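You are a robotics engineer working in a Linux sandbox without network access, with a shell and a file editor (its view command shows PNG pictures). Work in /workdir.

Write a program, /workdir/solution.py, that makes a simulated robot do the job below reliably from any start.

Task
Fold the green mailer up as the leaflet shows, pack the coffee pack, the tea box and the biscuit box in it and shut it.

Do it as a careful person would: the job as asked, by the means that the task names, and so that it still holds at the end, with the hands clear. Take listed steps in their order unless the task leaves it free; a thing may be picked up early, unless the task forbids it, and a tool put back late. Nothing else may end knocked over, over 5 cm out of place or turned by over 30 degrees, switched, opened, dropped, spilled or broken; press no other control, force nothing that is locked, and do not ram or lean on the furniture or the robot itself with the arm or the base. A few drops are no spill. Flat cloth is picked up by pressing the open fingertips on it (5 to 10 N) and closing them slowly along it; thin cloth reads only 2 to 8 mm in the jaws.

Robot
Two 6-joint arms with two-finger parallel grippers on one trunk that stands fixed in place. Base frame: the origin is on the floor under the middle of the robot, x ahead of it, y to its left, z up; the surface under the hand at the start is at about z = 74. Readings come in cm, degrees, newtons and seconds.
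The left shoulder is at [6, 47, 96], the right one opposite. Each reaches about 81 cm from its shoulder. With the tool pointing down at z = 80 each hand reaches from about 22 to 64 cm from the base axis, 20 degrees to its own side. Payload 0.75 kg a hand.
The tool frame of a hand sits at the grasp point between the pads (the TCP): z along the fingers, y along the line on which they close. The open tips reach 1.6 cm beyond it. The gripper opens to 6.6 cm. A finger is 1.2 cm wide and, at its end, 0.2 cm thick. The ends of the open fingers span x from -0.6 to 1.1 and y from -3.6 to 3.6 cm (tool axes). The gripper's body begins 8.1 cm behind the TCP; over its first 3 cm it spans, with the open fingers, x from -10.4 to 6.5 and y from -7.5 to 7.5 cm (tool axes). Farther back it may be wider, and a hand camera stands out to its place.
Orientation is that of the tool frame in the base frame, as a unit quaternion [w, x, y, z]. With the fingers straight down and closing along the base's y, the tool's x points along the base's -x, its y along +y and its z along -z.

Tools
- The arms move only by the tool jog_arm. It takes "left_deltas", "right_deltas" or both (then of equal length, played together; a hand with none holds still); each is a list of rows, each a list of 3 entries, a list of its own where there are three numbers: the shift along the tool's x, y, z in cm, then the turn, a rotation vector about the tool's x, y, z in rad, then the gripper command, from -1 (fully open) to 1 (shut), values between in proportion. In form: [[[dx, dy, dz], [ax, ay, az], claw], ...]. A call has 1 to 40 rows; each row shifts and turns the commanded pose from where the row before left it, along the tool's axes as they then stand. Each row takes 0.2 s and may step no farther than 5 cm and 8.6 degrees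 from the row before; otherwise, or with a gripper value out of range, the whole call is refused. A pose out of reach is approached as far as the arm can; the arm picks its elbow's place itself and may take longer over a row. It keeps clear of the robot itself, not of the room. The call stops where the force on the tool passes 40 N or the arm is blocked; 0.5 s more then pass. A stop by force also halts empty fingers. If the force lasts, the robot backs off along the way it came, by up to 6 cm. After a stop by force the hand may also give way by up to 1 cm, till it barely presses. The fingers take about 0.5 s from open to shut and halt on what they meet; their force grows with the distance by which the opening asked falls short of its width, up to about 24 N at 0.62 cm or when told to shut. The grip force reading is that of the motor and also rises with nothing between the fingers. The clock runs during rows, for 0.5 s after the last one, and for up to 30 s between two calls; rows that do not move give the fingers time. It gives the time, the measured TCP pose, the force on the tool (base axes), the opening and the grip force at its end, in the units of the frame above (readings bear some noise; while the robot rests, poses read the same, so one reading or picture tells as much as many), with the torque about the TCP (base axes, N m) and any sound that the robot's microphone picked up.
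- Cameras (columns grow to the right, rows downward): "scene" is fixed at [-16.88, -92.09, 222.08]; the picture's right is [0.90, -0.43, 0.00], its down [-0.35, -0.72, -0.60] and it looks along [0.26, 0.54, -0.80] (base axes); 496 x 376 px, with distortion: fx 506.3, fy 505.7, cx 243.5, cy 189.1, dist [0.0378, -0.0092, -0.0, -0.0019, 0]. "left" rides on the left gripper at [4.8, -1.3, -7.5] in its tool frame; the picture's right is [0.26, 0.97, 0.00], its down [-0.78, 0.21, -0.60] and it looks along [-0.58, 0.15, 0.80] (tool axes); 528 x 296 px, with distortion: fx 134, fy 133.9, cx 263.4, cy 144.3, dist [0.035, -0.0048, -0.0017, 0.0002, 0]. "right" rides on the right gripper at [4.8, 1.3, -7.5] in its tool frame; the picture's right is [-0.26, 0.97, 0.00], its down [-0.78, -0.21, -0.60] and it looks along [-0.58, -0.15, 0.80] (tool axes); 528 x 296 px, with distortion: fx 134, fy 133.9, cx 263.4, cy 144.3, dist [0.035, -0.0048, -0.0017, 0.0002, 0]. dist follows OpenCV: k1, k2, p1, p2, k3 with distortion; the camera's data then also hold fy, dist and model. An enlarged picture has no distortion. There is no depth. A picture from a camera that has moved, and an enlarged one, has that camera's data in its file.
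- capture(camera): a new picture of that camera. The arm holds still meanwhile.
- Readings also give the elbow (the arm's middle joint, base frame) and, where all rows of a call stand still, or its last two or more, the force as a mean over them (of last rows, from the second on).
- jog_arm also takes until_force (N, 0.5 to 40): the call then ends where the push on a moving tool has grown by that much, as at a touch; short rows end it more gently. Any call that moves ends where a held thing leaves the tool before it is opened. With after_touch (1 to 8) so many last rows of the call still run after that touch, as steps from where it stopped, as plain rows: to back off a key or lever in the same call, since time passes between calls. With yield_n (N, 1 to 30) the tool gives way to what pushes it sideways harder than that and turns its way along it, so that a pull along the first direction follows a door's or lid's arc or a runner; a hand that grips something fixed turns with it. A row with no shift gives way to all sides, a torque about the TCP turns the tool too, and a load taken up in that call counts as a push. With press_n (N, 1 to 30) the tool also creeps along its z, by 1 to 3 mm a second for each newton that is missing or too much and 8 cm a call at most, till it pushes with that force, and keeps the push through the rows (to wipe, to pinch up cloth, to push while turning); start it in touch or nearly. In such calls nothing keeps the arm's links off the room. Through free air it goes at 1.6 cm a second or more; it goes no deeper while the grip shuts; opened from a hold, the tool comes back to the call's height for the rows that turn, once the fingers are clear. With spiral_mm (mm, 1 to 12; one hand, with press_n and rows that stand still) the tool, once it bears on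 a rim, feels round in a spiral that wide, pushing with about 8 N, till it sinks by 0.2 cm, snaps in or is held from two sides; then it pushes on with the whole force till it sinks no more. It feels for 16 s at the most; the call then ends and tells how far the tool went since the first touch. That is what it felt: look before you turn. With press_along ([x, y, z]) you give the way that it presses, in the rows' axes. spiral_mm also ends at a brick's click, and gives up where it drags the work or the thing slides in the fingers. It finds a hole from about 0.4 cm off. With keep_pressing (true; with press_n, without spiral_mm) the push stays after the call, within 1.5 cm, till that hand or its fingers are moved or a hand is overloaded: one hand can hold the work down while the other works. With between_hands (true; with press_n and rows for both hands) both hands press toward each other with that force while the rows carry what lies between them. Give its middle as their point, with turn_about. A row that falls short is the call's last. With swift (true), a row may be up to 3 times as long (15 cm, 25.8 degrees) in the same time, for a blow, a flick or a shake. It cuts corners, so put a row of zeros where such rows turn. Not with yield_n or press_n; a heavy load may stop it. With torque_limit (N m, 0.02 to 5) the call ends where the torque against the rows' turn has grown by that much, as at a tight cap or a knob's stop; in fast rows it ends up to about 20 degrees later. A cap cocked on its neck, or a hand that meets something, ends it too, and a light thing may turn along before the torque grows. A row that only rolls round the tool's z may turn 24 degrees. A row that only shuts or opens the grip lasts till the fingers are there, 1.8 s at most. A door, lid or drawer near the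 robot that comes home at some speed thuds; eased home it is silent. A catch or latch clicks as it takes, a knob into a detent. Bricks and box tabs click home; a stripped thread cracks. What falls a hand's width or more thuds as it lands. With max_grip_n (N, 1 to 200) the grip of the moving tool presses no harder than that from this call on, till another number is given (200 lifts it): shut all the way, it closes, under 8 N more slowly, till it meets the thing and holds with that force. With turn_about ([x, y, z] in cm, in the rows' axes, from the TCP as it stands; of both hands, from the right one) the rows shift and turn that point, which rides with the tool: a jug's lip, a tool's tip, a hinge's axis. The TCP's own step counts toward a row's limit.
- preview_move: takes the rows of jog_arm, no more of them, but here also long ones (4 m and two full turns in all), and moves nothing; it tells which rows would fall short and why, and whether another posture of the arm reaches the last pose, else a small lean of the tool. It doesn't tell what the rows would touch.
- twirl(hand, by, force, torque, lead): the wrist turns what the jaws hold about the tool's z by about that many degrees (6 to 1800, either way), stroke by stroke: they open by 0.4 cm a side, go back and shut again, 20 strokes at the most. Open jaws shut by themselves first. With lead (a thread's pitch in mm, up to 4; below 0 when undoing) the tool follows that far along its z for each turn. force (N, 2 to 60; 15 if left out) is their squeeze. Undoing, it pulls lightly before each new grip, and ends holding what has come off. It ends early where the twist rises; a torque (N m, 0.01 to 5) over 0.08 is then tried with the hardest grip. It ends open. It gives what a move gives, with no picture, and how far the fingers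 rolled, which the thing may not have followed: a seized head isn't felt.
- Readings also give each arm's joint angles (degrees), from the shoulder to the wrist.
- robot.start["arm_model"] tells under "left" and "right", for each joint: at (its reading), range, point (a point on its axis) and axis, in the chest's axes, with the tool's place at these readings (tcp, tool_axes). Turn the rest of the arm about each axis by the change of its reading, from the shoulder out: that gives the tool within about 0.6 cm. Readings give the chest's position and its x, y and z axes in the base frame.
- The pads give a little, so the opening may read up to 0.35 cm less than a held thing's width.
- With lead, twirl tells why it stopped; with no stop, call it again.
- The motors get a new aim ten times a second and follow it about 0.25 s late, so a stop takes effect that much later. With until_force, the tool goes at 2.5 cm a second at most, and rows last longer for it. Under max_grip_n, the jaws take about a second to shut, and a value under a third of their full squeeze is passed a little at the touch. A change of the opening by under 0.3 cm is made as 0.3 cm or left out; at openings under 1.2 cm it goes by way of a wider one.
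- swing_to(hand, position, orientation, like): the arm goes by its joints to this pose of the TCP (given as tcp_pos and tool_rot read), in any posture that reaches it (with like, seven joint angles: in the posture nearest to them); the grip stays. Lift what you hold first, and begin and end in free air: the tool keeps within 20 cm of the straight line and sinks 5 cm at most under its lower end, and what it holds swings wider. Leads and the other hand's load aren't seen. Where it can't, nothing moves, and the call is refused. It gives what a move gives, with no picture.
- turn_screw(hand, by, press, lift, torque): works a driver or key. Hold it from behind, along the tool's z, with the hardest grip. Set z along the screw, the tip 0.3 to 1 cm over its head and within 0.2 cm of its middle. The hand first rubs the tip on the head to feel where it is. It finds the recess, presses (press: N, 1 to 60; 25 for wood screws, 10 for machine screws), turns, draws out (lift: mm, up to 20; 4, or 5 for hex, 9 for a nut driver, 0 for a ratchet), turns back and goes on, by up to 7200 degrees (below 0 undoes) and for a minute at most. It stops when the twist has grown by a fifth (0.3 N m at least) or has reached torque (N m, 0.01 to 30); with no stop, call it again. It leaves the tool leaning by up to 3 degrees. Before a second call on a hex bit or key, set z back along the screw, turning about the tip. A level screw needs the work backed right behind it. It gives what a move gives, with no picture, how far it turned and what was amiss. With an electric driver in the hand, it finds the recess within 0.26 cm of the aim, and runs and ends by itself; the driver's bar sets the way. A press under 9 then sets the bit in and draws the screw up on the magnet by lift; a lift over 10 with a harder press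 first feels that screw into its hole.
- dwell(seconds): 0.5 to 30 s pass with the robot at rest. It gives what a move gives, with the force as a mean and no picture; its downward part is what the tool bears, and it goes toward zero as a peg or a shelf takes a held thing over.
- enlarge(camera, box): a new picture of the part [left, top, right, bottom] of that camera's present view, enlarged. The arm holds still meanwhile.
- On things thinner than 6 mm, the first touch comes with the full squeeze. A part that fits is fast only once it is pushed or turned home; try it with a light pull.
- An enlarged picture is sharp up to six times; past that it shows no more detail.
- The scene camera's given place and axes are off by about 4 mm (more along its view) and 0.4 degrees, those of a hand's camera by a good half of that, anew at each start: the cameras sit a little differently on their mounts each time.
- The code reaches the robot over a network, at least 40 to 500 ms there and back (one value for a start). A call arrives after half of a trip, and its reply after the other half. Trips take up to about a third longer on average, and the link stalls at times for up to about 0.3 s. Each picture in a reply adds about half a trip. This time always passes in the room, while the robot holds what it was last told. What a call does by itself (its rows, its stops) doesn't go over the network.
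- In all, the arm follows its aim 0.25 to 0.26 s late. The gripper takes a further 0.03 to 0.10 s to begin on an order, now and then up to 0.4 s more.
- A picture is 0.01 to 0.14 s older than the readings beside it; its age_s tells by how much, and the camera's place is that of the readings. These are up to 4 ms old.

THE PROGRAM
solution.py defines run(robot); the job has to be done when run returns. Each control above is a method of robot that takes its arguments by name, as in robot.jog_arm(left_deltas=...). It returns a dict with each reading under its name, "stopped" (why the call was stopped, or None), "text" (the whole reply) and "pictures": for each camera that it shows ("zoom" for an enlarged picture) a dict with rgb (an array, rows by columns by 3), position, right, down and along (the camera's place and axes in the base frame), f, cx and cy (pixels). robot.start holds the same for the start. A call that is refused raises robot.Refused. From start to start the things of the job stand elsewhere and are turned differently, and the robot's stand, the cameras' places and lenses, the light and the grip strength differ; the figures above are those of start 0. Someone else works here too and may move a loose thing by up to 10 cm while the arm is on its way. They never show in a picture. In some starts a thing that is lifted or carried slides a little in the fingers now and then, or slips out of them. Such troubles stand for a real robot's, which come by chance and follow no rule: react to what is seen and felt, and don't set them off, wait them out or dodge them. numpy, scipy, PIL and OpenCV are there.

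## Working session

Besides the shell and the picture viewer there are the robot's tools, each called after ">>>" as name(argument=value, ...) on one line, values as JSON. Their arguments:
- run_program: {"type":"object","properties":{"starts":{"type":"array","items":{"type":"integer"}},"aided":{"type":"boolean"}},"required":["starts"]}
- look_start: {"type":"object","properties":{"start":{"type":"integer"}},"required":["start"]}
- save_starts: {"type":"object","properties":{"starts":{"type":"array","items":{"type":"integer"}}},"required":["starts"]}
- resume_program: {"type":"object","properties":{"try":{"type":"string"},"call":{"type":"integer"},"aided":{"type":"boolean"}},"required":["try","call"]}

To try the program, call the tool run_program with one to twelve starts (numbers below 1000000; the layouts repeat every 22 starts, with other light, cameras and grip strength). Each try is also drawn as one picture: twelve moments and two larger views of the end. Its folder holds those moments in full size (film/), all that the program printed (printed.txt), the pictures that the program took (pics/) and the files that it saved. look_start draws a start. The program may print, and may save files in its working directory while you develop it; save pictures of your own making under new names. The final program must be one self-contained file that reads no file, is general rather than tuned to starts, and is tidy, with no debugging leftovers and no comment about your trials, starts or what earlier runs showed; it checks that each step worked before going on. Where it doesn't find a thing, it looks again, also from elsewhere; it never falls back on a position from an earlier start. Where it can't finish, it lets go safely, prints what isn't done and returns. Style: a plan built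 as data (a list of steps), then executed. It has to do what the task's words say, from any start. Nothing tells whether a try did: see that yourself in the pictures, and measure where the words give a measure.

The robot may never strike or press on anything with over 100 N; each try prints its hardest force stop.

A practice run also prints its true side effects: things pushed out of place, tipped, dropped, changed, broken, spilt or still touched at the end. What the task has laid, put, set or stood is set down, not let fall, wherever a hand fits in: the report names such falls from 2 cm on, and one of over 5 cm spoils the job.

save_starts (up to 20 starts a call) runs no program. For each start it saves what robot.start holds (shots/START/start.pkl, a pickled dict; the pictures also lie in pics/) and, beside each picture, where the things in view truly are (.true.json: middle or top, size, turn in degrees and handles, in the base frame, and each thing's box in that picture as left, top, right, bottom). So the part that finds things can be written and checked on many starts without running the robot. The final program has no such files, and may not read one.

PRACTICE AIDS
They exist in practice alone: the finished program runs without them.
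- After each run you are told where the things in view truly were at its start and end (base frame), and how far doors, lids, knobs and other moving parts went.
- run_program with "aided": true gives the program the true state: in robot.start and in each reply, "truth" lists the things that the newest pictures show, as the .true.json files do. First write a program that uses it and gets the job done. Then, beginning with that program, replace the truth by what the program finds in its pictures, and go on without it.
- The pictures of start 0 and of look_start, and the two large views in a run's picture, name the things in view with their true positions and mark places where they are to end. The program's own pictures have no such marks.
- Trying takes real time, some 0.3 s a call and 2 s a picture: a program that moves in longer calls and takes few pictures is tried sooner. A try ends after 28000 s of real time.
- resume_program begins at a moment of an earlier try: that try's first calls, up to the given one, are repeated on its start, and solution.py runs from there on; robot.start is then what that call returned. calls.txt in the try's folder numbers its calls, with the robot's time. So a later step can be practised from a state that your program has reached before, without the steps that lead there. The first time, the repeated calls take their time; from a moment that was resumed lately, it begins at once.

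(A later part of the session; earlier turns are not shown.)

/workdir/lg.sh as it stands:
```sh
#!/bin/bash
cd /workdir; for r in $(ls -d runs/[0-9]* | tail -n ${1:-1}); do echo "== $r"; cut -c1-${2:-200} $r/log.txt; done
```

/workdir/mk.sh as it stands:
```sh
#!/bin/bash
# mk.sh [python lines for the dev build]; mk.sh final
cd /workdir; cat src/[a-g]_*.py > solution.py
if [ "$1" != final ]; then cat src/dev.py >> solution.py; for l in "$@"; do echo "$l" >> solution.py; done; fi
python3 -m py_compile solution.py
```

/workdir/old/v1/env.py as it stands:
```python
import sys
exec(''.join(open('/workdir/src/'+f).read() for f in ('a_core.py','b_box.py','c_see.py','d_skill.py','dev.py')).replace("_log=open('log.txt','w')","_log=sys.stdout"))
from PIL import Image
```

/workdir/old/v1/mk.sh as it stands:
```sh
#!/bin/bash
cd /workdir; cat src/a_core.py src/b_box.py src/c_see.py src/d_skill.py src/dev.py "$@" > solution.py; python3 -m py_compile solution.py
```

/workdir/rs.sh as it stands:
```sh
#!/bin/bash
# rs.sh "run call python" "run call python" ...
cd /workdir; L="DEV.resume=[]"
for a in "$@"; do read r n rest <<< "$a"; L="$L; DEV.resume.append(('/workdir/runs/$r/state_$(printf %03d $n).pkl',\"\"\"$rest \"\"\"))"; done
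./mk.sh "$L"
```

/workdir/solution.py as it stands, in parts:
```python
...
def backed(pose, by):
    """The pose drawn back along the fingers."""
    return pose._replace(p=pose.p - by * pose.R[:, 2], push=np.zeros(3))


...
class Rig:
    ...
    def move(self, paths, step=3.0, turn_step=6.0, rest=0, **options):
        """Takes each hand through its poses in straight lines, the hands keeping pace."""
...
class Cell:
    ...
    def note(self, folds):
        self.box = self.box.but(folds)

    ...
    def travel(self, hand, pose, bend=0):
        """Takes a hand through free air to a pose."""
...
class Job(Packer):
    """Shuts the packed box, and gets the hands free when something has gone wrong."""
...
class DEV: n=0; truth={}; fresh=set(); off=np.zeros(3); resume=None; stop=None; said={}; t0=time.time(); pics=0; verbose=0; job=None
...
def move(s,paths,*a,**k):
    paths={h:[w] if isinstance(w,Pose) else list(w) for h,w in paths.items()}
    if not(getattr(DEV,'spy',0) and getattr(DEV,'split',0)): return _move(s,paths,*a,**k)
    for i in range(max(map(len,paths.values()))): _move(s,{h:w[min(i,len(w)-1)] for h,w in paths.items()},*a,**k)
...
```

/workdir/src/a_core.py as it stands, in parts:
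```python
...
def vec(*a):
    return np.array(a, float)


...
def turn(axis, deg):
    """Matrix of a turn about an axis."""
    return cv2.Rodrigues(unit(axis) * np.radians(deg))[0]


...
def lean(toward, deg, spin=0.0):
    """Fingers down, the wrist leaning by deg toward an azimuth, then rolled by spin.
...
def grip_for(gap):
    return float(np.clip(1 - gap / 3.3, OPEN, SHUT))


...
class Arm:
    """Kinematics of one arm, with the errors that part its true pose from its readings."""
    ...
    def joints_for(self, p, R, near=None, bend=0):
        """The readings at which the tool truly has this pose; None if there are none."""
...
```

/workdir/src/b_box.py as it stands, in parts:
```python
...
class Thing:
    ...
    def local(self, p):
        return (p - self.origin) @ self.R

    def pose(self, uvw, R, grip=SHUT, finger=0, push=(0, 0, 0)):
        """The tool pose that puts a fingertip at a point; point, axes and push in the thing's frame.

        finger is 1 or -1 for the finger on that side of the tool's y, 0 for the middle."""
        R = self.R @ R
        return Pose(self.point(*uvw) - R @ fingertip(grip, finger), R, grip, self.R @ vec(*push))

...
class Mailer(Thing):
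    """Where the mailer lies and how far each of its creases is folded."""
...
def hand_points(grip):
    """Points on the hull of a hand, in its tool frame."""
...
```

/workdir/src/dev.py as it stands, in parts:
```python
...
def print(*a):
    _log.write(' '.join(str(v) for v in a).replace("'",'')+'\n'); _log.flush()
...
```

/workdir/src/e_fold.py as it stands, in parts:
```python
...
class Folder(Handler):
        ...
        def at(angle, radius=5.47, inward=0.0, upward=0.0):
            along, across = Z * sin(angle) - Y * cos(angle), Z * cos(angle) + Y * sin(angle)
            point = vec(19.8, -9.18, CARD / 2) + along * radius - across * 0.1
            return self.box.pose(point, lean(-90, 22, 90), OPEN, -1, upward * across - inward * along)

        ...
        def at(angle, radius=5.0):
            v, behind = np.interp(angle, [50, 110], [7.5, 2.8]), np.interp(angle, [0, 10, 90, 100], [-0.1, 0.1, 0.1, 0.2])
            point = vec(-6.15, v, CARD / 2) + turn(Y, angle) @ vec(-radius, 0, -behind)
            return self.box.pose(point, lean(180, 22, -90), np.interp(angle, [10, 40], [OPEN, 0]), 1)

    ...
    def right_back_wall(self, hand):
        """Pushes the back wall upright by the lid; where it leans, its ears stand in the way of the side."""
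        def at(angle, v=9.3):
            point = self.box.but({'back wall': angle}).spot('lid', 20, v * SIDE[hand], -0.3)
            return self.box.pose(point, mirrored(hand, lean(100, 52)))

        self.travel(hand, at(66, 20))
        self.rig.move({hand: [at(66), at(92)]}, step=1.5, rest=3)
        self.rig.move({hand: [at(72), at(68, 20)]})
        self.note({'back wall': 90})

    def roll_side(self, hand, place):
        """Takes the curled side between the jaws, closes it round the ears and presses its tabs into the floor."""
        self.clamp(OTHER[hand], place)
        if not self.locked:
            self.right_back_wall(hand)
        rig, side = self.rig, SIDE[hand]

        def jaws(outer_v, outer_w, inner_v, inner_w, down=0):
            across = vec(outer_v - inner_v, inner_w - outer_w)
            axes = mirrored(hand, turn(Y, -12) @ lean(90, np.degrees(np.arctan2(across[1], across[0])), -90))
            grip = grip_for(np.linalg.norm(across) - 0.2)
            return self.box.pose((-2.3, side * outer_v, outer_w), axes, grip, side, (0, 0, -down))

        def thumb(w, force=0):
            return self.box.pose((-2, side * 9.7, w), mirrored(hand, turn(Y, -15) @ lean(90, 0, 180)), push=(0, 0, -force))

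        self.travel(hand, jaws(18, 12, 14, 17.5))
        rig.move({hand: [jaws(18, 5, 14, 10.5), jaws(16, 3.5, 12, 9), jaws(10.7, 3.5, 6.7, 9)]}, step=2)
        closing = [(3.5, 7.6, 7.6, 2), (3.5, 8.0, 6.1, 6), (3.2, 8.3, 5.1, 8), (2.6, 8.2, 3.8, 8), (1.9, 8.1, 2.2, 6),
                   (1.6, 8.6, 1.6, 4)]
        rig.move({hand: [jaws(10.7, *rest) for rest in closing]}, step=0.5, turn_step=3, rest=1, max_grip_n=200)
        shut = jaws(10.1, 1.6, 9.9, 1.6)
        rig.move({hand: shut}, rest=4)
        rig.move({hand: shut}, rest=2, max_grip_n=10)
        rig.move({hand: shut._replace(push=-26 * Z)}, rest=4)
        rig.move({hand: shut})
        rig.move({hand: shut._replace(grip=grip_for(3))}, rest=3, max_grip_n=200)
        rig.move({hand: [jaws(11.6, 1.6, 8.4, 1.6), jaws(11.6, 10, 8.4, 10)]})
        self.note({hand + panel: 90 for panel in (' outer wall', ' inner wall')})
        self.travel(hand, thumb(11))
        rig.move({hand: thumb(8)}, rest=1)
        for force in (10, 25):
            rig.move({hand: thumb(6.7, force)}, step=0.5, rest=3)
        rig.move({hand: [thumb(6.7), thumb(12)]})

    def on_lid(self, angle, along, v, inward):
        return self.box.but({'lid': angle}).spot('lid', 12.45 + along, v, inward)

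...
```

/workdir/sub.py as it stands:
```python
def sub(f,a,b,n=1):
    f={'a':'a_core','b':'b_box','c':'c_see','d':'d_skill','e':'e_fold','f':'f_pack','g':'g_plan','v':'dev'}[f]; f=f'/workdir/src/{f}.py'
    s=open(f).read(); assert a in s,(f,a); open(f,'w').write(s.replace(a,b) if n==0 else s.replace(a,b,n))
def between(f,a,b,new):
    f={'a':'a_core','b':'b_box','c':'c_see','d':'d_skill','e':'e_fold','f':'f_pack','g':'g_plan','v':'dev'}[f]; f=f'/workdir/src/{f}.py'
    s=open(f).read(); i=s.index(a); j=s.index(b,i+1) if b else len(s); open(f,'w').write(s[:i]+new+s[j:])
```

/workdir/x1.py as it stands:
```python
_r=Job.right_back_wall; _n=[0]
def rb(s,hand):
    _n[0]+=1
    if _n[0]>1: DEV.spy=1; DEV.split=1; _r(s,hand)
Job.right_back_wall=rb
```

```bash
cd /workdir && cat > /tmp/r.py <<'E'
exec(open('/workdir/env.py').read())
box=Mailer((42,-2,-12),{'back wall':90,'front wall':90,'lid':2})
for tl,sp in ((-12,-90),(-20,-90),(-28,-90),(0,90),(-10,90)):
  for ov,ow,iv,iw in [(10.7,3.2,8.7,4.8),(10.1,1.6,9.9,1.6)]:
    across=vec(ov-iv,iw-ow); axes=turn(Y,tl)@lean(90,np.degrees(np.arctan2(across[1],across[0])),sp); g=grip_for(np.linalg.norm(across)-.2)
    p=box.pose((-2.3,ov,ow),axes,g,1 if sp<0 else -1); P=box.local(p.p+hand_points(g)@p.R.T)
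    q=Arm('left').joints_for(p.p,p.R)
    print(tl,sp,P[P[:,0].argsort()[[-1,-2,-3,-4,0]]].round(1).tolist(),q if q is None else q.round())
E
python3 /tmp/r.py
```

```text
-12 -90 [[7.5, 17.7, 12.7], [7.0, 14.2, 15.4], [7.0, 19.9, 15.4], [6.4, 16.5, 18.1], [-10.8, 14.8, 12.8]] [ 36.  37. 100.  66.  34. -34.]
-12 -90 [[7.0, 12.2, 13.8], [7.0, 7.8, 13.8], [6.2, 12.2, 17.3], [6.2, 7.8, 17.3], [-10.8, 12.5, 11.3]] [ 50.  43.  82. -10.  46.  45.]
-20 -90 [[6.1, 17.7, 14.0], [5.2, 14.2, 16.5], [5.2, 19.9, 16.6], [4.2, 16.5, 19.2], [-12.0, 14.8, 11.6]] [ 37.  35. 106.  81.  27. -54.]
-20 -90 [[5.2, 7.8, 15.0], [5.2, 12.2, 15.0], [3.9, 12.2, 18.3], [3.9, 7.8, 18.3], [-12.6, 12.6, 23.0]] [ 52.  40.  89. -22.  37.  56.]
-28 -90 [[4.5, 17.7, 15.0], [3.3, 14.2, 17.5], [3.2, 19.9, 17.5], [2.0, 17.7, 13.7], [-14.2, 22.4, 20.5]] [ 38.  34. 111. -76. -24. 100.]
-28 -90 [[3.2, 7.8, 15.9], [3.2, 12.2, 15.9], [1.6, 7.8, 19.1], [1.6, 12.2, 19.1], [-15.5, 12.6, 21.3]] [ 55.  39.  95. -39.  30.  74.]
0 90 [[4.0, 14.8, 14.4], [4.0, 13.3, 12.5], [4.0, 18.7, 11.3], [4.0, 17.2, 9.4], [-13.9, 14.2, 13.2]] [ 34.  40.  92.  54.  46. 164.]
0 90 [[4.0, 7.5, 12.9], [4.0, 7.5, 10.5], [4.0, 10.0, 10.5], [4.0, 10.0, 12.9], [-13.9, 12.2, 11.6]] [  47.   48.   71.    0.   61. -145.]
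-10 90 [[2.8, 17.2, 10.4], [2.6, 15.3, 11.9], [2.5, 18.7, 12.2], [2.3, 13.3, 13.5], [-15.9, 16.5, 13.8]] [ 35.  37. 100.  64.  35. 149.]
-10 90 [[2.4, 10.0, 11.5], [2.4, 12.5, 11.5], [2.4, 7.5, 11.5], [1.9, 10.0, 13.8], [-16.1, 7.8, 13.0]] [  50.   43.   81.   -8.   48. -137.]
```

```bash
cd /workdir && python3 - <<'E'
import re
s=open('src/e_fold.py').read()
i=s.index('    def roll_side'); j=s.index('    def on_lid')
old=s[i:j].replace("        if not self.locked:\n            self.right_back_wall(hand)\n","").replace("turn(Y, -12)","turn(Y, -12)")
open('oldroll.py','w').write('class Old:\n'+old)
from sub import *
sub('e','turn(Y, -12) @ lean(90, np.degrees','turn(Y, -20) @ lean(90, np.degrees')
sub('e','(-2.3, side * outer_v','(-2.6, side * outer_v')
between('e','        self.travel(hand, jaws(18, 12, 14, 17.5))','        self.note({hand + panel','''        self.travel(hand, jaws(18, 12, 15.5, 17.5))
        rig.move({hand: [jaws(18, 4.5, 15.5, 10), jaws(16, 3.5, 13.8, 9), jaws(10.7, 3.5, 8.7, 8.6)]}, step=2)
        closing = [(3.5, 8.7, 7.4, 2), (3.5, 8.75, 6.3, 6), (3.4, 8.75, 4.9, 8), (3.0, 8.6, 3.6, 8), (2.6, 8.7, 2.6, 4)]
        rig.move({hand: [jaws(10.7, *rest) for rest in closing]}, step=0.5, turn_step=3, rest=1, max_grip_n=200)
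        shut = jaws(10.1, 2.6, 9.9, 2.6)
        rig.move({hand: shut}, rest=4)
        rig.move({hand: shut}, rest=2, max_grip_n=10)
        rig.move({hand: shut._replace(push=-26 * Z)}, rest=4)
        rig.move({hand: shut})
        rig.move({hand: shut._replace(grip=grip_for(3))}, rest=3, max_grip_n=200)
        rig.move({hand: [jaws(11.6, 2.6, 8.4, 2.6), backed(jaws(11.6, 2.6, 8.4, 2.6), 7)]})
''')
sub('e','at(66), at(92)]','at(66), at(88)]')
E
cat oldroll.py > x1.py; cat >> x1.py <<'E'
_r=Job.roll_side; _n=[0]
def rb(s,hand,place):
    _n[0]+=1
    if _n[0]>1: DEV.spy=1; DEV.split=1; _r(s,hand,place)
    else: Old.roll_side(s,hand,place)
Job.roll_side=rb
E
./rs.sh "064_start1 334 TRIES=2;DEV.stop='lean';DEV.fine=2"; cat x1.py >> solution.py
```

```text
(no output)
```

>>> resume_program(try="064_start1", call=334, aided=true)

```text
start 1: the program ran to its end; ended at 942 s after 85 calls; force stops 0; side effects: welcome front is still touched; picture: runs/072_start1/film.png
truly, at the start (base frame, cm): green mailer middle [34.7, -2.2, 74.1], turned -111.0 degrees; coffee pack middle [42.4, 42.9, 75.6], turned -16.0 degrees; green mailer inside top [35.1, -2.3, 74.3], turned -111.0 degrees; tea box middle [48.9, 25.9, 75.5], turned -111.0 degrees; biscuit box middle [29.5, -35.9, 75.3], turned 163.0 degrees; green mailer left front ear middle [30.7, 13.0, 74.1], turned to -0.0 degrees (shut 90.0, open 0.0); green mailer left outer wall middle [39.6, 10.4, 74.1], turned to 0.0 degrees (shut 90.0, open 0.0); green mailer left wall top middle [40.8, 13.7, 74.1], turned to 0.0 degrees (shut 90.0, open 0.0); green mailer right outer wall middle [29.8, -14.8, 74.1], turned to 0.0 degrees (shut 90.0, open 0.0); green mailer left inner wall middle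 [42.1, 16.9, 74.1], turned to 0.0 degrees (shut 90.0, open 0.0); green mailer right back ear middle [38.6, -17.4, 74.1], turned to 0.0 degrees (shut 90.0, open 0.0); green mailer right wall top middle [28.5, -18.0, 74.1], turned to 0.0 degrees (shut 90.0, open 0.0); green mailer right inner wall middle [27.3, -21.2, 74.1], turned to 0.0 degrees (shut 90.0, open 0.0); green mailer back wall middle [43.4, -5.5, 74.1], turned to -0.0 degrees (shut 90.0, open 0.0); green mailer right front ear middle [21.5, -10.7, 74.1], turned to -0.0 degrees (shut 90.0, open 0.0); green mailer front wall middle [26.0, 1.2, 74.1], turned to 0.0 degrees (shut 90.0, open 0.0)
truly, at the end (base frame, cm): green mailer middle [41.8, -2.5, 74.1], turned -102.0 degrees; coffee pack middle [42.4, 42.9, 75.6], turned -16.0 degrees; green mailer inside top [42.2, -2.6, 74.3], turned -102.0 degrees; tea box middle [30.1, 39.3, 75.5], turned -91.0 degrees; biscuit box middle [29.9, -39.1, 75.3], turned 89.0 degrees; green mailer front wall middle [35.8, -1.2, 77.3], turned to 89.7 degrees (shut 90.0, open 0.0); green mailer right front ear middle [36.4, -11.6, 77.2], turned to 89.7 degrees (shut 90.0, open 0.0); green mailer right back ear middle [43.0, -13.1, 77.1], turned to 87.0 degrees (shut 90.0, open 0.0); green mailer right outer wall middle [39.0, -15.7, 74.2], turned to 0.5 degrees (shut 90.0, open 0.0); green mailer back wall middle [47.8, -3.8, 77.3], turned to 90.6 degrees (shut 90.0, open 0.0); green mailer left front ear middle [40.6, 7.9, 77.2], turned to 91.9 degrees (shut 90.0, open 0.0); green mailer lid middle [47.6, -3.7, 86.4], turned to 0.8 degrees (shut 90.0, open 0.0); green mailer right wall top middle [38.3, -19.1, 74.2], turned to 0.0 degrees (shut 90.0, open 0.0); green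 mailer right lid wing middle [44.3, -14.6, 86.5], turned to 25.4 degrees (shut 90.0, open 0.0); green mailer left inner wall middle [44.2, 8.8, 81.0], turned to 71.3 degrees (shut 90.0, open 0.0); green mailer left back ear middle [47.2, 6.5, 77.1], turned to 91.1 degrees (shut 90.0, open 0.0)
truly, parts that move: green mailer left front ear turns from 90 (shut) to 0 (open) degrees: -0 at the start, -0 to 93.1 on the way, 91.9 at the end; green mailer left outer wall turns from 90 (shut) to 0 (open) degrees: 0 at the start, 0 to 90.4 on the way, 51.2 at the end; green mailer left wall top turns from 90 (shut) to 0 (open) degrees: 0 at the start, 0 to 60.9 on the way, 32.7 at the end; green mailer right outer wall turns from 90 (shut) to 0 (open) degrees: 0 at the start, 0 to 1 on the way, 0.5 at the end; green mailer left inner wall turns from 90 (shut) to 0 (open) degrees: 0 at the start, 0 to 122 on the way, 71.3 at the end; green mailer right back ear turns from 90 (shut) to 0 (open) degrees: 0 at the start, 0 to 87.1 on the way, 87 at the end; green mailer right wall top turns from 90 (shut) to 0 (open) degrees: 0 at the start, 0 to 0.1 on the way, 0 at the end; green mailer right inner wall turns from 90 (shut) to 0 (open) degrees: 0 at the start, 0 to 0.2 on the way, 0.2 at the end
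```

```bash
cd /workdir && ./lg.sh 1 170 | grep -v "STOP 3[34]"
```

```text
== runs/072_start1
from uns/064_start1/state_334.pkl
[334] roll and lock the left side  t=825
   look #355 [ 41.9  -2.7 -12.5]  err [-0.02  0.06  0.53] [0.99, 0.98, 0.92]  BW=84 LIW=49/51 RFE=95/90
[355] roll and lock the left side  t=867
    #356 jog l [12.2 19.8 12.6] d[ 0.1 -0.2 -0.1] F[-10.   1.   2.] g0.0 | LFE=90 LOW=52 LWT=32 LIW=70 RBE=87 BW=84 RFE=90 FW=89 RW=26 LBE=91 M [ 0.  -0.1 -0.5] 
    #358 jog l [12.   9.2 12.6] d[ 0.  -0.2 -0.1] F[-11.   4.   2.] g0.0 |  M [-0.1 -0.1 -0.5] 
    #360 jog l [ 7.   9.4 13.9] d[ 0.1  0.1 -0.1] F[12. -1. -2.] g0.0 | BW=91 FW=92 LID=7 LW=2 M [-0.1 -0.1  0.5] 4
    #362 jog l [10.7  9.4 13.1] d[ 0.   0.1 -0.1] F[-11.   2.   0.] g0.0 | FW=89 LID=1 M [-0.1 -0.1  0.5] 
    #364 jog l [11.5 20.1 12.8] d[-0.1  0.1 -0.1] F[13. -2. -3.] g0.0 |  M [-0.1 -0.1  0.5] 
    #366 jog l [-3.8 16.6 14.5] d[-0.2 -0.2 -0.1] F[ 6. -1. -4.] g5.86 |  M [-0.1 -0.1  0.5] 
    #368 jog l [-3.5 16.6  7. ] d[ 0.  -0.2 -0.1] F[-5.  0.  4.] g5.86 |  M [-0.1 -0.1  0.5] 
    #370 jog l [-3.4 14.9  6.1] d[ 0.2 -0.   0. ] F[-6.  1.  3.] g5.86 |  M [-0.1 -0.1  0.5] 
    #372 jog l [-3.2  9.9  6.1] d[0.3 0.2 0.2] F[-5.  4.  3.] g5.27 | LOW=84 M [-0.1 -0.1  0.5] 
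    #374 jog l [-3.4  9.8  5.1] d[-0.1  0.1 -0.2] F[ 6. -0. -4.] g4.19 | LWT=36 LIW=76 M [-0.1 -0.1  0.5] 
    #376 jog l [-3.2  9.8  5. ] d[-0.1  0.1  0.2] F[ 8. -3. -0.] g3.25 | LWT=45 LIW=87 M [-0.1 -0.1 -0.5] 
    #378 jog l [-3.1  9.3  4.9] d[-0.2 -0.4  0.8] F[-9.  5. 10.] g2.33 | LOW=90 LWT=56 LIW=96 M [-0.1 -0.2 -0.5] 
   STOP 380 stopped in row 7 (left hand): the held thing left the tool; the commanded pose i
    #380 jog l [-2.8  9.4  4.2] d[-0.1 -0.   0.8] F[ 4. -2.  2.] g2.01 | LOW=88 LWT=52 LIW=105 M [ 0.  -0.3 -0.5] 
    #382 jog l [-3.2  9.6  3. ] d[-0.5 -0.  -0.3] F[-5.  2.  4.] g1.98 r [-6.2 -3.5  3.7] d[-0.  -0.1 -0. ] F[-4. -8. 10.] g0.19 | LWT=54 LIW=115 M [ 0.  -0.2 -0.5] 
    #384 jog l [-2.8  9.6  2.4] d[-0.2 -0.1 -0.2] F[-6.  4.  4.] g1.71 |  M [ 0.  -0.2 -0.5] 
    #386 jog l [-2.9 10.   2.4] d[-0.3 -0.  -0.2] F[  7. -10.  -6.] g0.81 | LOW=90 LWT=58 LIW=122 M [ 0.  -0.1 -0.5] 
    #388 jog l [-2.8 10.   2.5] d[-0.2 -0.  -0.1] F[ 4. -8. -6.] g0.84 |  M [ 0.  -0.1 -0.5] 
    #390 jog l [-2.8 10.   2.4] d[-0.2  0.  -0.2] F[  7. -10.  23.] g0.87 | LWT=61 LIW=119 M [ 0.   0.  -0.5] 
    #392 jog l [-2.8 10.1  2.5] d[-0.2  0.1 -0.1] F[-3. -0. -4.] g0.84 |  M [ 0.1  0.  -0.5] 1
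    #394 jog l [-2.4  9.9  3. ] d[ 0.2 -0.   0.4] F[ 1. -2. -4.] g2.98 | LWT=51 LIW=111 M [ 0.   0.  -0.5] 
    #396 jog l [-2.4  9.9  3. ] d[ 0.2 -0.   0.4] F[-1. -2. -2.] g2.98 |  M [ 0.   0.  -0.5] 
    #398 jog l [-4.9 10.   9.3] d[0.1 0.  0.1] F[ 6. -5. -3.] g2.94 | LOW=52 LWT=33 LIW=71 M [-0.1  0.2  0.5] 
    #400 jog l [-1.8 10.  11.3] d[0.1 0.3 0.3] F[-7.  6.  0.] g0.0 |  M [-0.1  0.2  0.5] 
    #402 swi |  M [-0.1  0.2  0.5] 
    #404 jog l [-2.   9.8  7.7] d[ 0.   0.1 -0.3] F[ 1. -1.  3.] g0.0 | LIW=76 M [-0.1  0.2  0.5] 
    #406 jog l [-2.2 10.   6.6] d[-0.2  0.3 -0.1] F[ 2. -3. 18.] g0.0 | LWT=36 LIW=85 M [-0.1  0.2  0.5] 
    #408 jog l [-2.3  9.9  6.6] d[-0.3  0.2 -0.1] F[ 1. -1. 28.] g0.0 | LFE=93 M [-0.1  0.2  0.5] 
    #410 jog l [-1.7  9.6  7.2] d[ 0.2 -0.1  0.5] F[ 0. -0. -2.] g0.0 | LWT=34 LIW=81 M [-0.1  0.2  0.5] 
    #412 jog l [-2.   9.6 12.1] d[-0.  -0.1  0.1] F[-1.  0. -4.] g0.0 | LIW=71 M [-0.1  0.2  0.5] 
   look #418 [ 41.8  -2.4 -11.7]  err [0.01 0.05 0.35] [0.99, 0.98, 0.92]  BW=91
UNDONE roll and lock the left side
calls 419 pics 36 real 161 cpu 15
```

```bash
cd /workdir && python3 - <<'E'
from sub import *
between('e','        rig.move({hand: [jaws(18, 4.5, 15.5, 10)','        rig.move({hand: [jaws(10.7, *rest)','''        rig.move({hand: [jaws(18, 4.5, 15.5, 10), jaws(16, 3.8, 13.8, 9), jaws(10.7, 4.5, 9.1, 8.4)]}, step=2)
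        creasing = [(4.8, 9.45, 7.9, 0), (4.8, 9.45, 6.9, 8), (4.5, 9.45, 6.4, 18), (4.5, 9.45, 6.4, 18), (4.3, 9.1, 7.7, 0)]
        closing = [(3.5, 8.35, 7, 2), (3.5, 8.4, 6, 6), (3.4, 8.5, 4.9, 8), (3.0, 8.5, 3.6, 8), (2.6, 8.7, 2.6, 4)]
''')
sub('e','for rest in closing]','for rest in creasing + closing]')
E
./rs.sh "064_start1 334 TRIES=2;DEV.stop='lean';DEV.fine=2"; cat x1.py >> solution.py
```

```text
(no output)
```

>>> resume_program(try="064_start1", call=334, aided=true)

```text
start 1: the program ran to its end; ended at 955 s after 100 calls; force stops 0; side effects: welcome front is still touched; picture: runs/073_start1/film.png
truly, at the start (base frame, cm): green mailer middle [34.7, -2.2, 74.1], turned -111.0 degrees; coffee pack middle [42.4, 42.9, 75.6], turned -16.0 degrees; green mailer inside top [35.1, -2.3, 74.3], turned -111.0 degrees; tea box middle [48.9, 25.9, 75.5], turned -111.0 degrees; biscuit box middle [29.5, -35.9, 75.3], turned 163.0 degrees; green mailer left front ear middle [30.7, 13.0, 74.1], turned to -0.0 degrees (shut 90.0, open 0.0); green mailer left outer wall middle [39.6, 10.4, 74.1], turned to 0.0 degrees (shut 90.0, open 0.0); green mailer left wall top middle [40.8, 13.7, 74.1], turned to 0.0 degrees (shut 90.0, open 0.0); green mailer right outer wall middle [29.8, -14.8, 74.1], turned to 0.0 degrees (shut 90.0, open 0.0); green mailer left inner wall middle [42.1, 16.9, 74.1], turned to 0.0 degrees (shut 90.0, open 0.0); green mailer right back ear middle [38.6, -17.4, 74.1], turned to 0.0 degrees (shut 90.0, open 0.0); green mailer right wall top middle [28.5, -18.0, 74.1], turned to 0.0 degrees (shut 90.0, open 0.0); green mailer right inner wall middle [27.3, -21.2, 74.1], turned to 0.0 degrees (shut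 90.0, open 0.0); green mailer back wall middle [43.4, -5.5, 74.1], turned to -0.0 degrees (shut 90.0, open 0.0); green mailer right front ear middle [21.5, -10.7, 74.1], turned to -0.0 degrees (shut 90.0, open 0.0); green mailer front wall middle [26.0, 1.2, 74.1], turned to 0.0 degrees (shut 90.0, open 0.0)
truly, at the end (base frame, cm): green mailer middle [41.8, -2.7, 74.2], turned -102.0 degrees; coffee pack middle [42.4, 42.9, 75.6], turned -16.0 degrees; green mailer inside top [42.2, -2.7, 74.3], turned -102.0 degrees; tea box middle [30.1, 39.3, 75.5], turned -91.0 degrees; biscuit box middle [29.9, -39.1, 75.3], turned 89.0 degrees; green mailer front wall middle [35.8, -1.4, 77.3], turned to 89.6 degrees (shut 90.0, open 0.0); green mailer right front ear middle [36.4, -11.8, 77.2], turned to 89.7 degrees (shut 90.0, open 0.0); green mailer right back ear middle [43.1, -13.3, 77.2], turned to 86.9 degrees (shut 90.0, open 0.0); green mailer right outer wall middle [39.1, -15.9, 74.2], turned to 0.7 degrees (shut 90.0, open 0.0); green mailer back wall middle [47.8, -3.9, 77.3], turned to 90.3 degrees (shut 90.0, open 0.0); green mailer left front ear middle [40.5, 7.7, 77.2], turned to 91.9 degrees (shut 90.0, open 0.0); green mailer right wall top middle [38.4, -19.3, 74.2], turned to 0.0 degrees (shut 90.0, open 0.0); green mailer lid middle [47.7, -3.9, 86.4], turned to 0.6 degrees (shut 90.0, open 0.0); green mailer right lid wing middle [44.4, -14.8, 86.5], turned to 25.4 degrees (shut 90.0, open 0.0); green mailer left inner wall middle [44.2, 8.6, 80.9], turned to 71.4 degrees (shut 90.0, open 0.0); green mailer left back ear middle [47.2, 6.4, 77.2], turned to 91.1 degrees (shut 90.0, open 0.0)
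truly, parts that move: green mailer left front ear turns from 90 (shut) to 0 (open) degrees: -0 at the start, -0 to 95.5 on the way, 91.9 at the end; green mailer left outer wall turns from 90 (shut) to 0 (open) degrees: 0 at the start, 0 to 90.4 on the way, 51.2 at the end; green mailer left wall top turns from 90 (shut) to 0 (open) degrees: 0 at the start, 0 to 65.5 on the way, 34.5 at the end; green mailer right outer wall turns from 90 (shut) to 0 (open) degrees: 0 at the start, 0 to 1.2 on the way, 0.7 at the end; green mailer left inner wall turns from 90 (shut) to 0 (open) degrees: 0 at the start, 0 to 121.7 on the way, 71.4 at the end; green mailer right back ear turns from 90 (shut) to 0 (open) degrees: 0 at the start, 0 to 87.1 on the way, 86.9 at the end; green mailer right wall top turns from 90 (shut) to 0 (open) degrees: 0 at the start, 0 to 0.1 on the way, 0 at the end; green mailer right inner wall turns from 90 (shut) to 0 (open) degrees: 0 at the start, 0 to 0.2 on the way, 0.2 at the end
```

```bash
cd /workdir && ./lg.sh 1 170 | sed -n '/#370/,$p'
```

```text
(no output)
```

```bash
cd /workdir && ./lg.sh 1 150 | sed -n '/#37[0-9]/,$p' | head -24
```

```text
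    #371 jog l [-3.2 14.9  6.2] d[ 0.3  0.  -0. ] F[-6.  1.  3.] g5.46 |  M [-0.1  0.1  0.4] 
    #373 jog l [-3.1 10.1  6.3] d[0.1 0.2 0. ] F[-5.  3.  3.] g3.97 | LOW=86 M [-0.1  0.1  0.4] 
    #375 jog l [-3.  10.4  6.1] d[ 0.2  0.3 -0.2] F[-6.  3.  4.] g3.19 |  M [-0.1  0.1  0.4] 
    #377 jog l [-3.  10.2  6. ] d[-0.1  0.1  0.2] F[ 6. -1.  1.] g2.36 | LWT=45 LIW=80 M [-0.1  0.1  0.4] 
    #379 jog l [-3.  10.1  5.5] d[-0.1  0.1  0.1] F[ 8. -2. 20.] g2.48 | LWT=65 LIW=74 M [-0.1  0.1  0.4] 
    #381 jog l [-3.1 10.2  5.5] d[-0.1  0.1  0.1] F[ 7. -2. 19.] g2.48 |  M [-0.1  0.1  0.4] 
    #383 jog l [-2.8 10.2  6. ] d[0.3 0.3 0.1] F[-5.  3.  4.] g3.6 | LWT=34 LIW=70 M [-0.   0.   0.4] 
    #385 jog l [-3.3  9.7  5. ] d[-0.1  0.1 -0.1] F[ 6. -2. -4.] g4.03 | LWT=38 LIW=76 M [-0.   0.   0.4] 
   STOP 387 stopped in row 3 (left hand): the held thing left the tool; the commanded pose i
    #387 jog l [-3.3  9.6  4.6] d[-0.2  0.1 -0.1] F[-0.  0. -0.] g3.22 | LWT=42 LIW=92 M [-0.  -0.1 -0.6] 
    #389 jog l [-3.2  9.6  4.5] d[-0.1  0.  -0.1] F[-3.  1.  7.] g3.25 r [-6.1 -3.4  3.7] d[ 0.1  0.1 -0. ] F[ 5. 11. 10.] g0.19 |  M [-0.  -0.1 -0.6]
   STOP 391 stopped in row 6 (left hand): the held thing left the tool; the commanded pose i
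    #391 jog l [-3.1  9.4  4.4] d[-0.2 -0.1  0.3] F[-3. -1.  3.] g2.26 | LOW=88 LWT=45 LIW=108 M [ 0.1 -0.3 -1.6] 
    #393 jog l [-3.   9.4  4.4] d[-0.2 -0.2  0.2] F[-3. -1. 18.] g2.23 r [-6.2 -3.5  3.7] d[ 0.   0.1 -0. ] F[1. 5. 9.] g0.19 |  M [-0.  -0.3 -1.6] 
   STOP 395 stopped in row 5 (left hand): the held thing left the tool; the commanded pose i
    #395 jog l [-3.2  9.2  3.2] d[-0.4 -0.2 -0.1] F[ 4. -5. -0.] g2.14 | LWT=54 M [-0.  -0.4 -1.6] 
    #397 jog l [-3.1  9.6  3.1] d[-0.4 -0.  -0.2] F[-7.  3.  2.] g2.11 r [-6.2 -3.5  3.8] d[0.  0.1 0. ] F[1. 4. 9.] g0.19 | LIW=112 M [-0.  -0.3 -0.6
    #399 jog l [-2.6  9.7  3. ] d[ 0.  -0.   0.4] F[-5.  3.  2.] g1.83 | LIW=116 M [-0.  -0.3 -0.6] 
    #401 jog l [-3.1  9.9  2.9] d[-0.5 -0.1  0.3] F[  8. -13. -10.] g0.81 | LOW=90 LWT=58 LIW=121 M [-0.2 -0.1  0.4] 
    #403 jog l [-3.1  9.9  3. ] d[-0.5 -0.1  0.4] F[ 4. -8. -9.] g0.84 |  M [-0.2 -0.1  0.4] 
    #405 jog l [-3.4 10.   2.4] d[-0.8 -0.  -0.2] F[  5. -10.  15.] g0.87 | LWT=61 LIW=118 M [-0.2  0.   0.4] 
    #407 jog l [-2.8  9.8  2.8] d[-0.2 -0.1  0.2] F[ -2.  -3. -10.] g0.87 |  M [-0.  -0.1 -0.6] 1
    #409 jog l [-2.2 10.   3.5] d[ 0.4 -0.   0.9] F[ 1. -3. -4.] g3.01 | LWT=51 LIW=111 M [-0.1 -0.2  0.4] 
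    #411 jog l [-2.2 10.   3.5] d[ 0.4 -0.   0.9] F[ 0. -3. -4.] g3.01 |  M [-0.1 -0.2  0.4] 
```

```bash
cd /workdir && python3 - <<'E'
from sub import *
between('e','        creasing = ','        closing = ','''        creasing = [(4.8, 9.45, 7.9, 0), (4.8, 9.45, 6.9, 8), (4.5, 9.45, 6.4, 20), (4.4, 9.45, 6.2, 29), (4.4, 9.45, 6.2, 29),
                    (4.3, 9.1, 7.7, 0)]
''')
E
./rs.sh "064_start1 334 TRIES=2;DEV.stop='lean';DEV.fine=2"; cat x1.py >> solution.py
```

```text
(no output)
```

>>> resume_program(try="064_start1", call=334, aided=true)

```text
start 1: the program ran to its end; ended at 956 s after 101 calls; force stops 0; side effects: welcome front is still touched; picture: runs/074_start1/film.png
truly, at the start (base frame, cm): green mailer middle [34.7, -2.2, 74.1], turned -111.0 degrees; coffee pack middle [42.4, 42.9, 75.6], turned -16.0 degrees; green mailer inside top [35.1, -2.3, 74.3], turned -111.0 degrees; tea box middle [48.9, 25.9, 75.5], turned -111.0 degrees; biscuit box middle [29.5, -35.9, 75.3], turned 163.0 degrees; green mailer left front ear middle [30.7, 13.0, 74.1], turned to -0.0 degrees (shut 90.0, open 0.0); green mailer left outer wall middle [39.6, 10.4, 74.1], turned to 0.0 degrees (shut 90.0, open 0.0); green mailer left wall top middle [40.8, 13.7, 74.1], turned to 0.0 degrees (shut 90.0, open 0.0); green mailer right outer wall middle [29.8, -14.8, 74.1], turned to 0.0 degrees (shut 90.0, open 0.0); green mailer left inner wall middle [42.1, 16.9, 74.1], turned to 0.0 degrees (shut 90.0, open 0.0); green mailer right back ear middle [38.6, -17.4, 74.1], turned to 0.0 degrees (shut 90.0, open 0.0); green mailer right wall top middle [28.5, -18.0, 74.1], turned to 0.0 degrees (shut 90.0, open 0.0); green mailer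 right inner wall middle [27.3, -21.2, 74.1], turned to 0.0 degrees (shut 90.0, open 0.0); green mailer back wall middle [43.4, -5.5, 74.1], turned to -0.0 degrees (shut 90.0, open 0.0); green mailer right front ear middle [21.5, -10.7, 74.1], turned to -0.0 degrees (shut 90.0, open 0.0); green mailer front wall middle [26.0, 1.2, 74.1], turned to 0.0 degrees (shut 90.0, open 0.0)
truly, at the end (base frame, cm): green mailer middle [41.8, -2.6, 74.1], turned -102.0 degrees; coffee pack middle [42.4, 42.9, 75.6], turned -16.0 degrees; green mailer inside top [42.2, -2.6, 74.3], turned -102.0 degrees; tea box middle [30.1, 39.3, 75.5], turned -91.0 degrees; biscuit box middle [29.9, -39.1, 75.3], turned 89.0 degrees; green mailer front wall middle [35.8, -1.3, 77.3], turned to 89.9 degrees (shut 90.0, open 0.0); green mailer right front ear middle [36.4, -11.7, 77.2], turned to 89.7 degrees (shut 90.0, open 0.0); green mailer right back ear middle [43.1, -13.2, 77.2], turned to 87.0 degrees (shut 90.0, open 0.0); green mailer right outer wall middle [39.1, -15.8, 74.2], turned to 0.7 degrees (shut 90.0, open 0.0); green mailer back wall middle [47.8, -3.8, 77.3], turned to 90.4 degrees (shut 90.0, open 0.0); green mailer left front ear middle [40.5, 7.8, 77.2], turned to 91.9 degrees (shut 90.0, open 0.0); green mailer lid middle [47.7, -3.8, 86.4], turned to 0.7 degrees (shut 90.0, open 0.0); green mailer right wall top middle [38.4, -19.2, 74.2], turned to 0.0 degrees (shut 90.0, open 0.0); green mailer right lid wing middle [44.4, -14.6, 86.5], turned to 25.4 degrees (shut 90.0, open 0.0); green mailer left inner wall middle [44.1, 8.5, 80.8], turned to 69.9 degrees (shut 90.0, open 0.0); green mailer left back ear middle [47.1, 6.5, 77.2], turned to 91.1 degrees (shut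 90.0, open 0.0)
truly, parts that move: green mailer left front ear turns from 90 (shut) to 0 (open) degrees: -0 at the start, -0 to 96.1 on the way, 91.9 at the end; green mailer left outer wall turns from 90 (shut) to 0 (open) degrees: 0 at the start, 0 to 90.4 on the way, 51.7 at the end; green mailer left wall top turns from 90 (shut) to 0 (open) degrees: 0 at the start, 0 to 73.6 on the way, 38.5 at the end; green mailer right outer wall turns from 90 (shut) to 0 (open) degrees: 0 at the start, 0 to 0.9 on the way, 0.7 at the end; green mailer left inner wall turns from 90 (shut) to 0 (open) degrees: 0 at the start, 0 to 122.4 on the way, 69.9 at the end; green mailer right back ear turns from 90 (shut) to 0 (open) degrees: 0 at the start, 0 to 87.1 on the way, 87 at the end; green mailer right wall top turns from 90 (shut) to 0 (open) degrees: 0 at the start, 0 to 0.1 on the way, 0 at the end; green mailer right inner wall turns from 90 (shut) to 0 (open) degrees: 0 at the start, 0 to 0.2 on the way, 0.2 at the end
```

```bash
cd /workdir && ./lg.sh 1 140 | sed -n '/#37[0-9]/,$p' | grep -v "|  M" | head -34
```

```text
    #372 jog l [-3.  10.   6.5] d[0.3 0.1 0.2] F[-6.  3.  4.] g4.0 | LOW=86 M [-0.1  0.   0.5] 
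    #376 jog l [-3.  10.2  6. ] d[-0.   0.2  0.2] F[ 8. -1.  1.] g2.29 | LWT=47 LIW=79 M [-0.1 -0.1  0.5] 
    #378 jog l [-3.  10.1  5.5] d[-0.1  0.   0.1] F[ 9. -1. 22.] g2.36 | LWT=67 LIW=64 M [-0.1 -0.1  0.5] 
    #380 jog l [-3.  10.   5.4] d[-0.1 -0.1  0.1] F[ 8. -0. 31.] g2.42 | LWT=73 LIW=60 M [-0.1 -0.1  0.5] 
    #384 jog l [-2.9 10.2  5.8] d[ 0.2  0.3 -0.1] F[-6.  3.  3.] g3.53 | LOW=82 LWT=40 LIW=70 M [-0.1 -0.1  0.5] 
    #386 jog l [-3.5  9.8  5.1] d[-0.3  0.2 -0. ] F[ 7.  0. -0.] g4.03 | LWT=42 LIW=73 M [-0.1 -0.1  0.5] 
    #388 jog l [-3.4  9.6  4.7] d[-0.3  0.1 -0. ] F[ 4. -1. -1.] g3.07 | LOW=86 LWT=52 LIW=86 M [-0.1 -0.1  0.5] 
   STOP 390 stopped in row 6 (left hand): the held thing left the tool; the commanded pose i
    #390 jog l [-3.   9.4  4.4] d[-0.1 -0.2  0.3] F[-2.  0.  5.] g2.26 | LOW=88 LWT=57 LIW=97 M [-0.1 -0.1 -0.5] 
   STOP 394 stopped in row 6 (left hand): the held thing left the tool; the commanded pose i
    #394 jog l [-3.2  9.4  3. ] d[-0.4 -0.  -0.3] F[ 5. -6.  0.] g2.17 | LWT=60 LIW=104 M [-0.1 -0.1 -0.5] 
   STOP 396 stopped in row 1 (left hand): the held thing left the tool; the commanded pose i
    #396 jog l [-3.3  9.5  3. ] d[-0.6 -0.  -0.3] F[ 2. -1.  1.] g2.08 r [-6.3 -3.4  3.7] d[-0.2 -0.1 -0. ] F[-0.  1.  0.] g0.19 | LWT=57 LI
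    #400 jog l [-2.9  9.7  2.2] d[-0.3 -0.  -0.4] F[-6.  5.  3.] g1.8 | LIW=111 M [-0.2  0.  -0.5] 
    #402 jog l [-2.8 10.1  2.2] d[-0.2  0.1 -0.4] F[ 7. -9. -6.] g0.81 | LOW=90 LWT=62 LIW=118 M [-0.1  0.  -0.5] 
    #410 jog l [-2.6 10.   2.8] d[0.  0.  0.2] F[ 0. -1. -4.] g2.98 | LWT=57 LIW=106 M [-0.1  0.2  0.5] 
    #414 jog l [-5.3 10.1  9.3] d[-0.3  0.1  0.1] F[ 6. -5. -3.] g2.94 | LOW=52 LWT=39 LIW=70 M [-0.1  0.3  0.5] 
    #416 jog l [-1.9  9.9 11.1] d[0.1 0.2 0.1] F[-8.  6.  0.] g0.0 | LBE=89 M [-0.1  0.3  0.5] 
    #422 jog l [-2.3  9.9  6.6] d[-0.3  0.2 -0.1] F[-2.  1. 18.] g0.0 | LFE=92 LIW=81 LBE=92 M [-0.1  0.2  0.5] 
    #424 jog l [-2.2  9.8  6.6] d[-0.2  0.1 -0.1] F[ 8. -6. 32.] g0.0 | LFE=96 LWT=36 LIW=84 LBE=96 M [-0.1  0.2  0.5] 
    #426 jog l [-1.9  9.4  7.1] d[ 0.1 -0.3  0.4] F[ 0.  0. -2.] g0.0 | LFE=92 LWT=38 LIW=77 LBE=91 M [-0.1  0.2  0.5] 
    #428 jog l [-2.   9.2 12.1] d[ 0.  -0.5  0.1] F[-1. -0. -4.] g0.0 | LIW=70 M [-0.1  0.2  0.5] 
   look #434 [ 41.7  -2.4 -11.4]  err [-0.08  0.1   0.71] [0.99, 0.97, 0.92]  BW=90 RFE=95/90
UNDONE roll and lock the left side
calls 435 pics 44 real 179 cpu 15
```

```bash
cd /workdir && cat st.py; python3 st.py 064_start5 446 462 481 490 521 531 550 2>&1 | cut -c1-260
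```

```text
# st.py run n... : truth of the goods in the true box frame at saved states
exec(open('/workdir/env.py').read())
R=glob.glob(f'/workdir/runs/{sys.argv[1]}'+('' if '_' in sys.argv[1] else '*'))[0]
for n in sys.argv[2:]:
    job,name,d=load(f'{R}/state_{int(n):03}.pkl'); DEV.truth=d['truth']; B=Mailer(true_place())
    print(n,name,true_place(),{short(k):round(v) for k,v in true_folds().items()})
    for g in SIZES:
        t=DEV.truth[g]; print('   ',g,B.local(vec(*t['centre'])),t['yaw']+90-B.place[2],t.get('size'),t['tilt'])
446 curl the left side [ 41.5  -2.3 -12. ] {'ROW': 0, 'RBE': 86, 'RIW': 0, 'RFE': 92, 'BW': 80, 'RW': 23, 'FW': 89, 'LBE': 90, 'LID': 0, 'LIW': 0, 'LOW': 0, 'LFE': 91, 'LW': 0, 'FLAP': -1}
    tea box [-4.55 42.07  1.5 ] 12.0 [5.0, 8.5, 3.0] 0
    biscuit box [ -3.39 -37.93   1.3 ] 12.0 [4.8, 9.0, 2.6] 0
    coffee pack [-18.28  38.85   1.6 ] 12.0 [5.2, 8.8, 3.2] 0
462 roll and lock the left side [ 41.6  -2.5 -12. ] {'ROW': 0, 'RBE': 86, 'RIW': 0, 'RFE': 92, 'BW': 83, 'RW': 23, 'FW': 90, 'LBE': 90, 'LID': 0, 'LIW': 32, 'LOW': 50, 'LFE': 91, 'LW': 0, 'FLAP': -1}
    tea box [-4.69 42.25  1.5 ] 12.0 [5.0, 8.5, 3.0] 0
    biscuit box [ -3.53 -37.76   1.3 ] 12.0 [4.8, 9.0, 2.6] 0
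    coffee pack [-18.42  39.02   1.6 ] 12.0 [5.2, 8.8, 3.2] 0
481 lean the lid back [ 41.6  -2.4 -12. ] {'ROW': 1, 'RBE': 86, 'RIW': 0, 'RFE': 92, 'BW': 88, 'RW': 23, 'FW': 90, 'LBE': 90, 'LID': 0, 'LIW': 90, 'LOW': 90, 'LFE': 90, 'LW': 0, 'FLAP': -1}
    tea box [-4.67 42.15  1.5 ] 12.0 [5.0, 8.5, 3.0] 0
    biscuit box [ -3.51 -37.86   1.3 ] 12.0 [4.8, 9.0, 2.6] 0
    coffee pack [-18.4   38.93   1.6 ] 12.0 [5.2, 8.8, 3.2] 0
490 curl the right side [ 41.6  -2.4 -12. ] {'ROW': 1, 'RBE': 86, 'RIW': 0, 'RFE': 92, 'BW': 88, 'RW': 23, 'FW': 90, 'LBE': 90, 'LID': -29, 'LIW': 90, 'LOW': 90, 'LFE': 90, 'LW': 0, 'FLAP': 0}
    tea box [-4.67 42.15  1.5 ] 12.0 [5.0, 8.5, 3.0] 0
    biscuit box [ -3.51 -37.86   1.3 ] 12.0 [4.8, 9.0, 2.6] 0
    coffee pack [-18.4   38.93   1.6 ] 12.0 [5.2, 8.8, 3.2] 0
521 curl the right side [41.8 -0.9 13. ] {'ROW': 0, 'RBE': 86, 'RIW': 22, 'RFE': 92, 'BW': 88, 'RW': 23, 'FW': 90, 'LBE': 90, 'LID': -28, 'LIW': 90, 'LOW': 90, 'LFE': 90, 'LW': 0, 'FLAP': 0}
    tea box [13.05 38.76  1.5 ] -13.0 [5.0, 8.5, 3.0] 0
    biscuit box [-19.71 -34.24   1.3 ] -13.0 [4.8, 9.0, 2.6] 0
    coffee pack [-0.75 41.64  1.6 ] -13.0 [5.2, 8.8, 3.2] 0
531 roll and lock the right side [41.8 -0.9 13. ] {'ROW': 90, 'RBE': 86, 'RIW': 32, 'RFE': 92, 'BW': 88, 'RW': 23, 'FW': 90, 'LBE': 90, 'LID': -28, 'LIW': 90, 'LOW': 90, 'LFE': 90, 'LW': 0, 'FLAP': 0}
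    tea box [13.05 38.76  1.5 ] -13.0 [5.0, 8.5, 3.0] 0
    biscuit box [-19.71 -34.24   1.3 ] -13.0 [4.8, 9.0, 2.6] 0
    coffee pack [-0.75 41.64  1.6 ] -13.0 [5.2, 8.8, 3.2] 0
550 set the tray straight [41.8 -0.9 13. ] {'ROW': 90, 'RBE': 90, 'RIW': 90, 'RFE': 90, 'BW': 89, 'RW': 23, 'FW': 90, 'LBE': 90, 'LID': -28, 'LIW': 90, 'LOW': 90, 'LFE': 90, 'LW': 0, 'FLAP': 0}
    tea box [13.05 38.76  1.5 ] -13.0 [5.0, 8.5, 3.0] 0
    biscuit box [-19.71 -34.24   1.3 ] -13.0 [4.8, 9.0, 2.6] 0
    coffee pack [-0.75 41.64  1.6 ] -13.0 [5.2, 8.8, 3.2] 0
```

```bash
cd /workdir && python3 - <<'E'
from sub import *
between('e','        rig.move({hand: [jaws(18, 4.5, 15.5, 10)','        rig.move({hand: [jaws(10.7, *rest)','''        rig.move({hand: [jaws(18, 4.5, 15.5, 10), jaws(16, 3.5, 13.5, 9), jaws(10.7, 3.5, 8.2, 8.8)]}, step=2)
        closing = [(3.5, 8.4, 7.2, 2), (3.5, 8.45, 6, 6), (3.4, 8.5, 4.9, 8), (3.0, 8.5, 3.6, 8), (2.6, 8.7, 2.6, 4)]
''')
sub('e','creasing + closing]','closing]')
E
./rs.sh "064_start1 334 TRIES=2;DEV.stop='set the tray';DEV.fine=2;DEV.watch=['roll'];DEV.split=1"
```

```text
(no output)
```

>>> resume_program(try="064_start1", call=334, aided=true)

```text
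start 1: the program ran to its end; ended at 1098 s after 212 calls; force stops 0; side effects: welcome front is still touched; picture: runs/075_start1/film.png
truly, at the start (base frame, cm): green mailer middle [34.7, -2.2, 74.1], turned -111.0 degrees; coffee pack middle [42.4, 42.9, 75.6], turned -16.0 degrees; green mailer inside top [35.1, -2.3, 74.3], turned -111.0 degrees; tea box middle [48.9, 25.9, 75.5], turned -111.0 degrees; biscuit box middle [29.5, -35.9, 75.3], turned 163.0 degrees; green mailer left front ear middle [30.7, 13.0, 74.1], turned to -0.0 degrees (shut 90.0, open 0.0); green mailer left outer wall middle [39.6, 10.4, 74.1], turned to 0.0 degrees (shut 90.0, open 0.0); green mailer left wall top middle [40.8, 13.7, 74.1], turned to 0.0 degrees (shut 90.0, open 0.0); green mailer right outer wall middle [29.8, -14.8, 74.1], turned to 0.0 degrees (shut 90.0, open 0.0); green mailer left inner wall middle [42.1, 16.9, 74.1], turned to 0.0 degrees (shut 90.0, open 0.0); green mailer right back ear middle [38.6, -17.4, 74.1], turned to 0.0 degrees (shut 90.0, open 0.0); green mailer right wall top middle [28.5, -18.0, 74.1], turned to 0.0 degrees (shut 90.0, open 0.0); green mailer right inner wall middle [27.3, -21.2, 74.1], turned to 0.0 degrees (shut 90.0, open 0.0); green mailer back wall middle [43.4, -5.5, 74.1], turned to -0.0 degrees (shut 90.0, open 0.0); green mailer right front ear middle [21.5, -10.7, 74.1], turned to -0.0 degrees (shut 90.0, open 0.0); green mailer front wall middle [26.0, 1.2, 74.1], turned to 0.0 degrees (shut 90.0, open 0.0)
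truly, at the end (base frame, cm): green mailer middle [41.7, -1.2, 74.1], turned -78.0 degrees; coffee pack middle [42.4, 42.9, 75.6], turned -16.0 degrees; green mailer inside top [42.1, -1.1, 74.3], turned -78.0 degrees; tea box middle [30.1, 39.3, 75.5], turned -91.0 degrees; biscuit box middle [29.9, -39.1, 75.3], turned 89.0 degrees; green mailer front wall middle [35.6, -2.5, 77.3], turned to 89.2 degrees (shut 90.0, open 0.0); green mailer left inner wall middle [39.7, 8.2, 77.4], turned to 89.7 degrees (shut 90.0, open 0.0); green mailer left wall top middle [39.6, 8.6, 80.5], turned to 89.6 degrees (shut 90.0, open 0.0); green mailer left outer wall middle [39.6, 8.9, 77.3], turned to 89.6 degrees (shut 90.0, open 0.0); green mailer left back ear middle [43.0, 9.3, 77.2], turned to 89.5 degrees (shut 90.0, open 0.0); green mailer back wall middle [47.8, 0.1, 77.3], turned to 88.6 degrees (shut 90.0, open 0.0); green mailer right inner wall middle [43.7, -10.6, 77.6], turned to 108.4 degrees (shut 90.0, open 0.0); green mailer right wall top middle [43.8, -11.0, 80.6], turned to 69.6 degrees (shut 90.0, open 0.0); green mailer right outer wall middle [43.8, -11.3, 77.3], turned to 89.8 degrees (shut 90.0, open 0.0); green mailer lid middle [50.7, 0.7, 85.7], turned to -27.8 degrees (shut 90.0, open 0.0); green mailer left lid wing middle [48.4, 12.0, 85.8], turned to 1.0 degrees (shut 90.0, open 0.0)
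truly, parts that move: green mailer left front ear turns from 90 (shut) to 0 (open) degrees: -0 at the start, -0 to 91.9 on the way, 89.5 at the end; green mailer left outer wall turns from 90 (shut) to 0 (open) degrees: 0 at the start, 0 to 90.4 on the way, 89.6 at the end; green mailer left wall top turns from 90 (shut) to 0 (open) degrees: 0 at the start, 0 to 94.8 on the way, 89.6 at the end; green mailer right outer wall turns from 90 (shut) to 0 (open) degrees: 0 at the start, 0 to 90.4 on the way, 89.8 at the end; green mailer left inner wall turns from 90 (shut) to 0 (open) degrees: 0 at the start, 0 to 105.9 on the way, 89.7 at the end; green mailer right back ear turns from 90 (shut) to 0 (open) degrees: 0 at the start, 0 to 89.7 on the way, 87.4 at the end; green mailer right wall top turns from 90 (shut) to 0 (open) degrees: 0 at the start, 0 to 100 on the way, 69.6 at the end; green mailer right inner wall turns from 90 (shut) to 0 (open) degrees: 0 at the start, 0 to 109.5 on the way, 108.4 at the end
```

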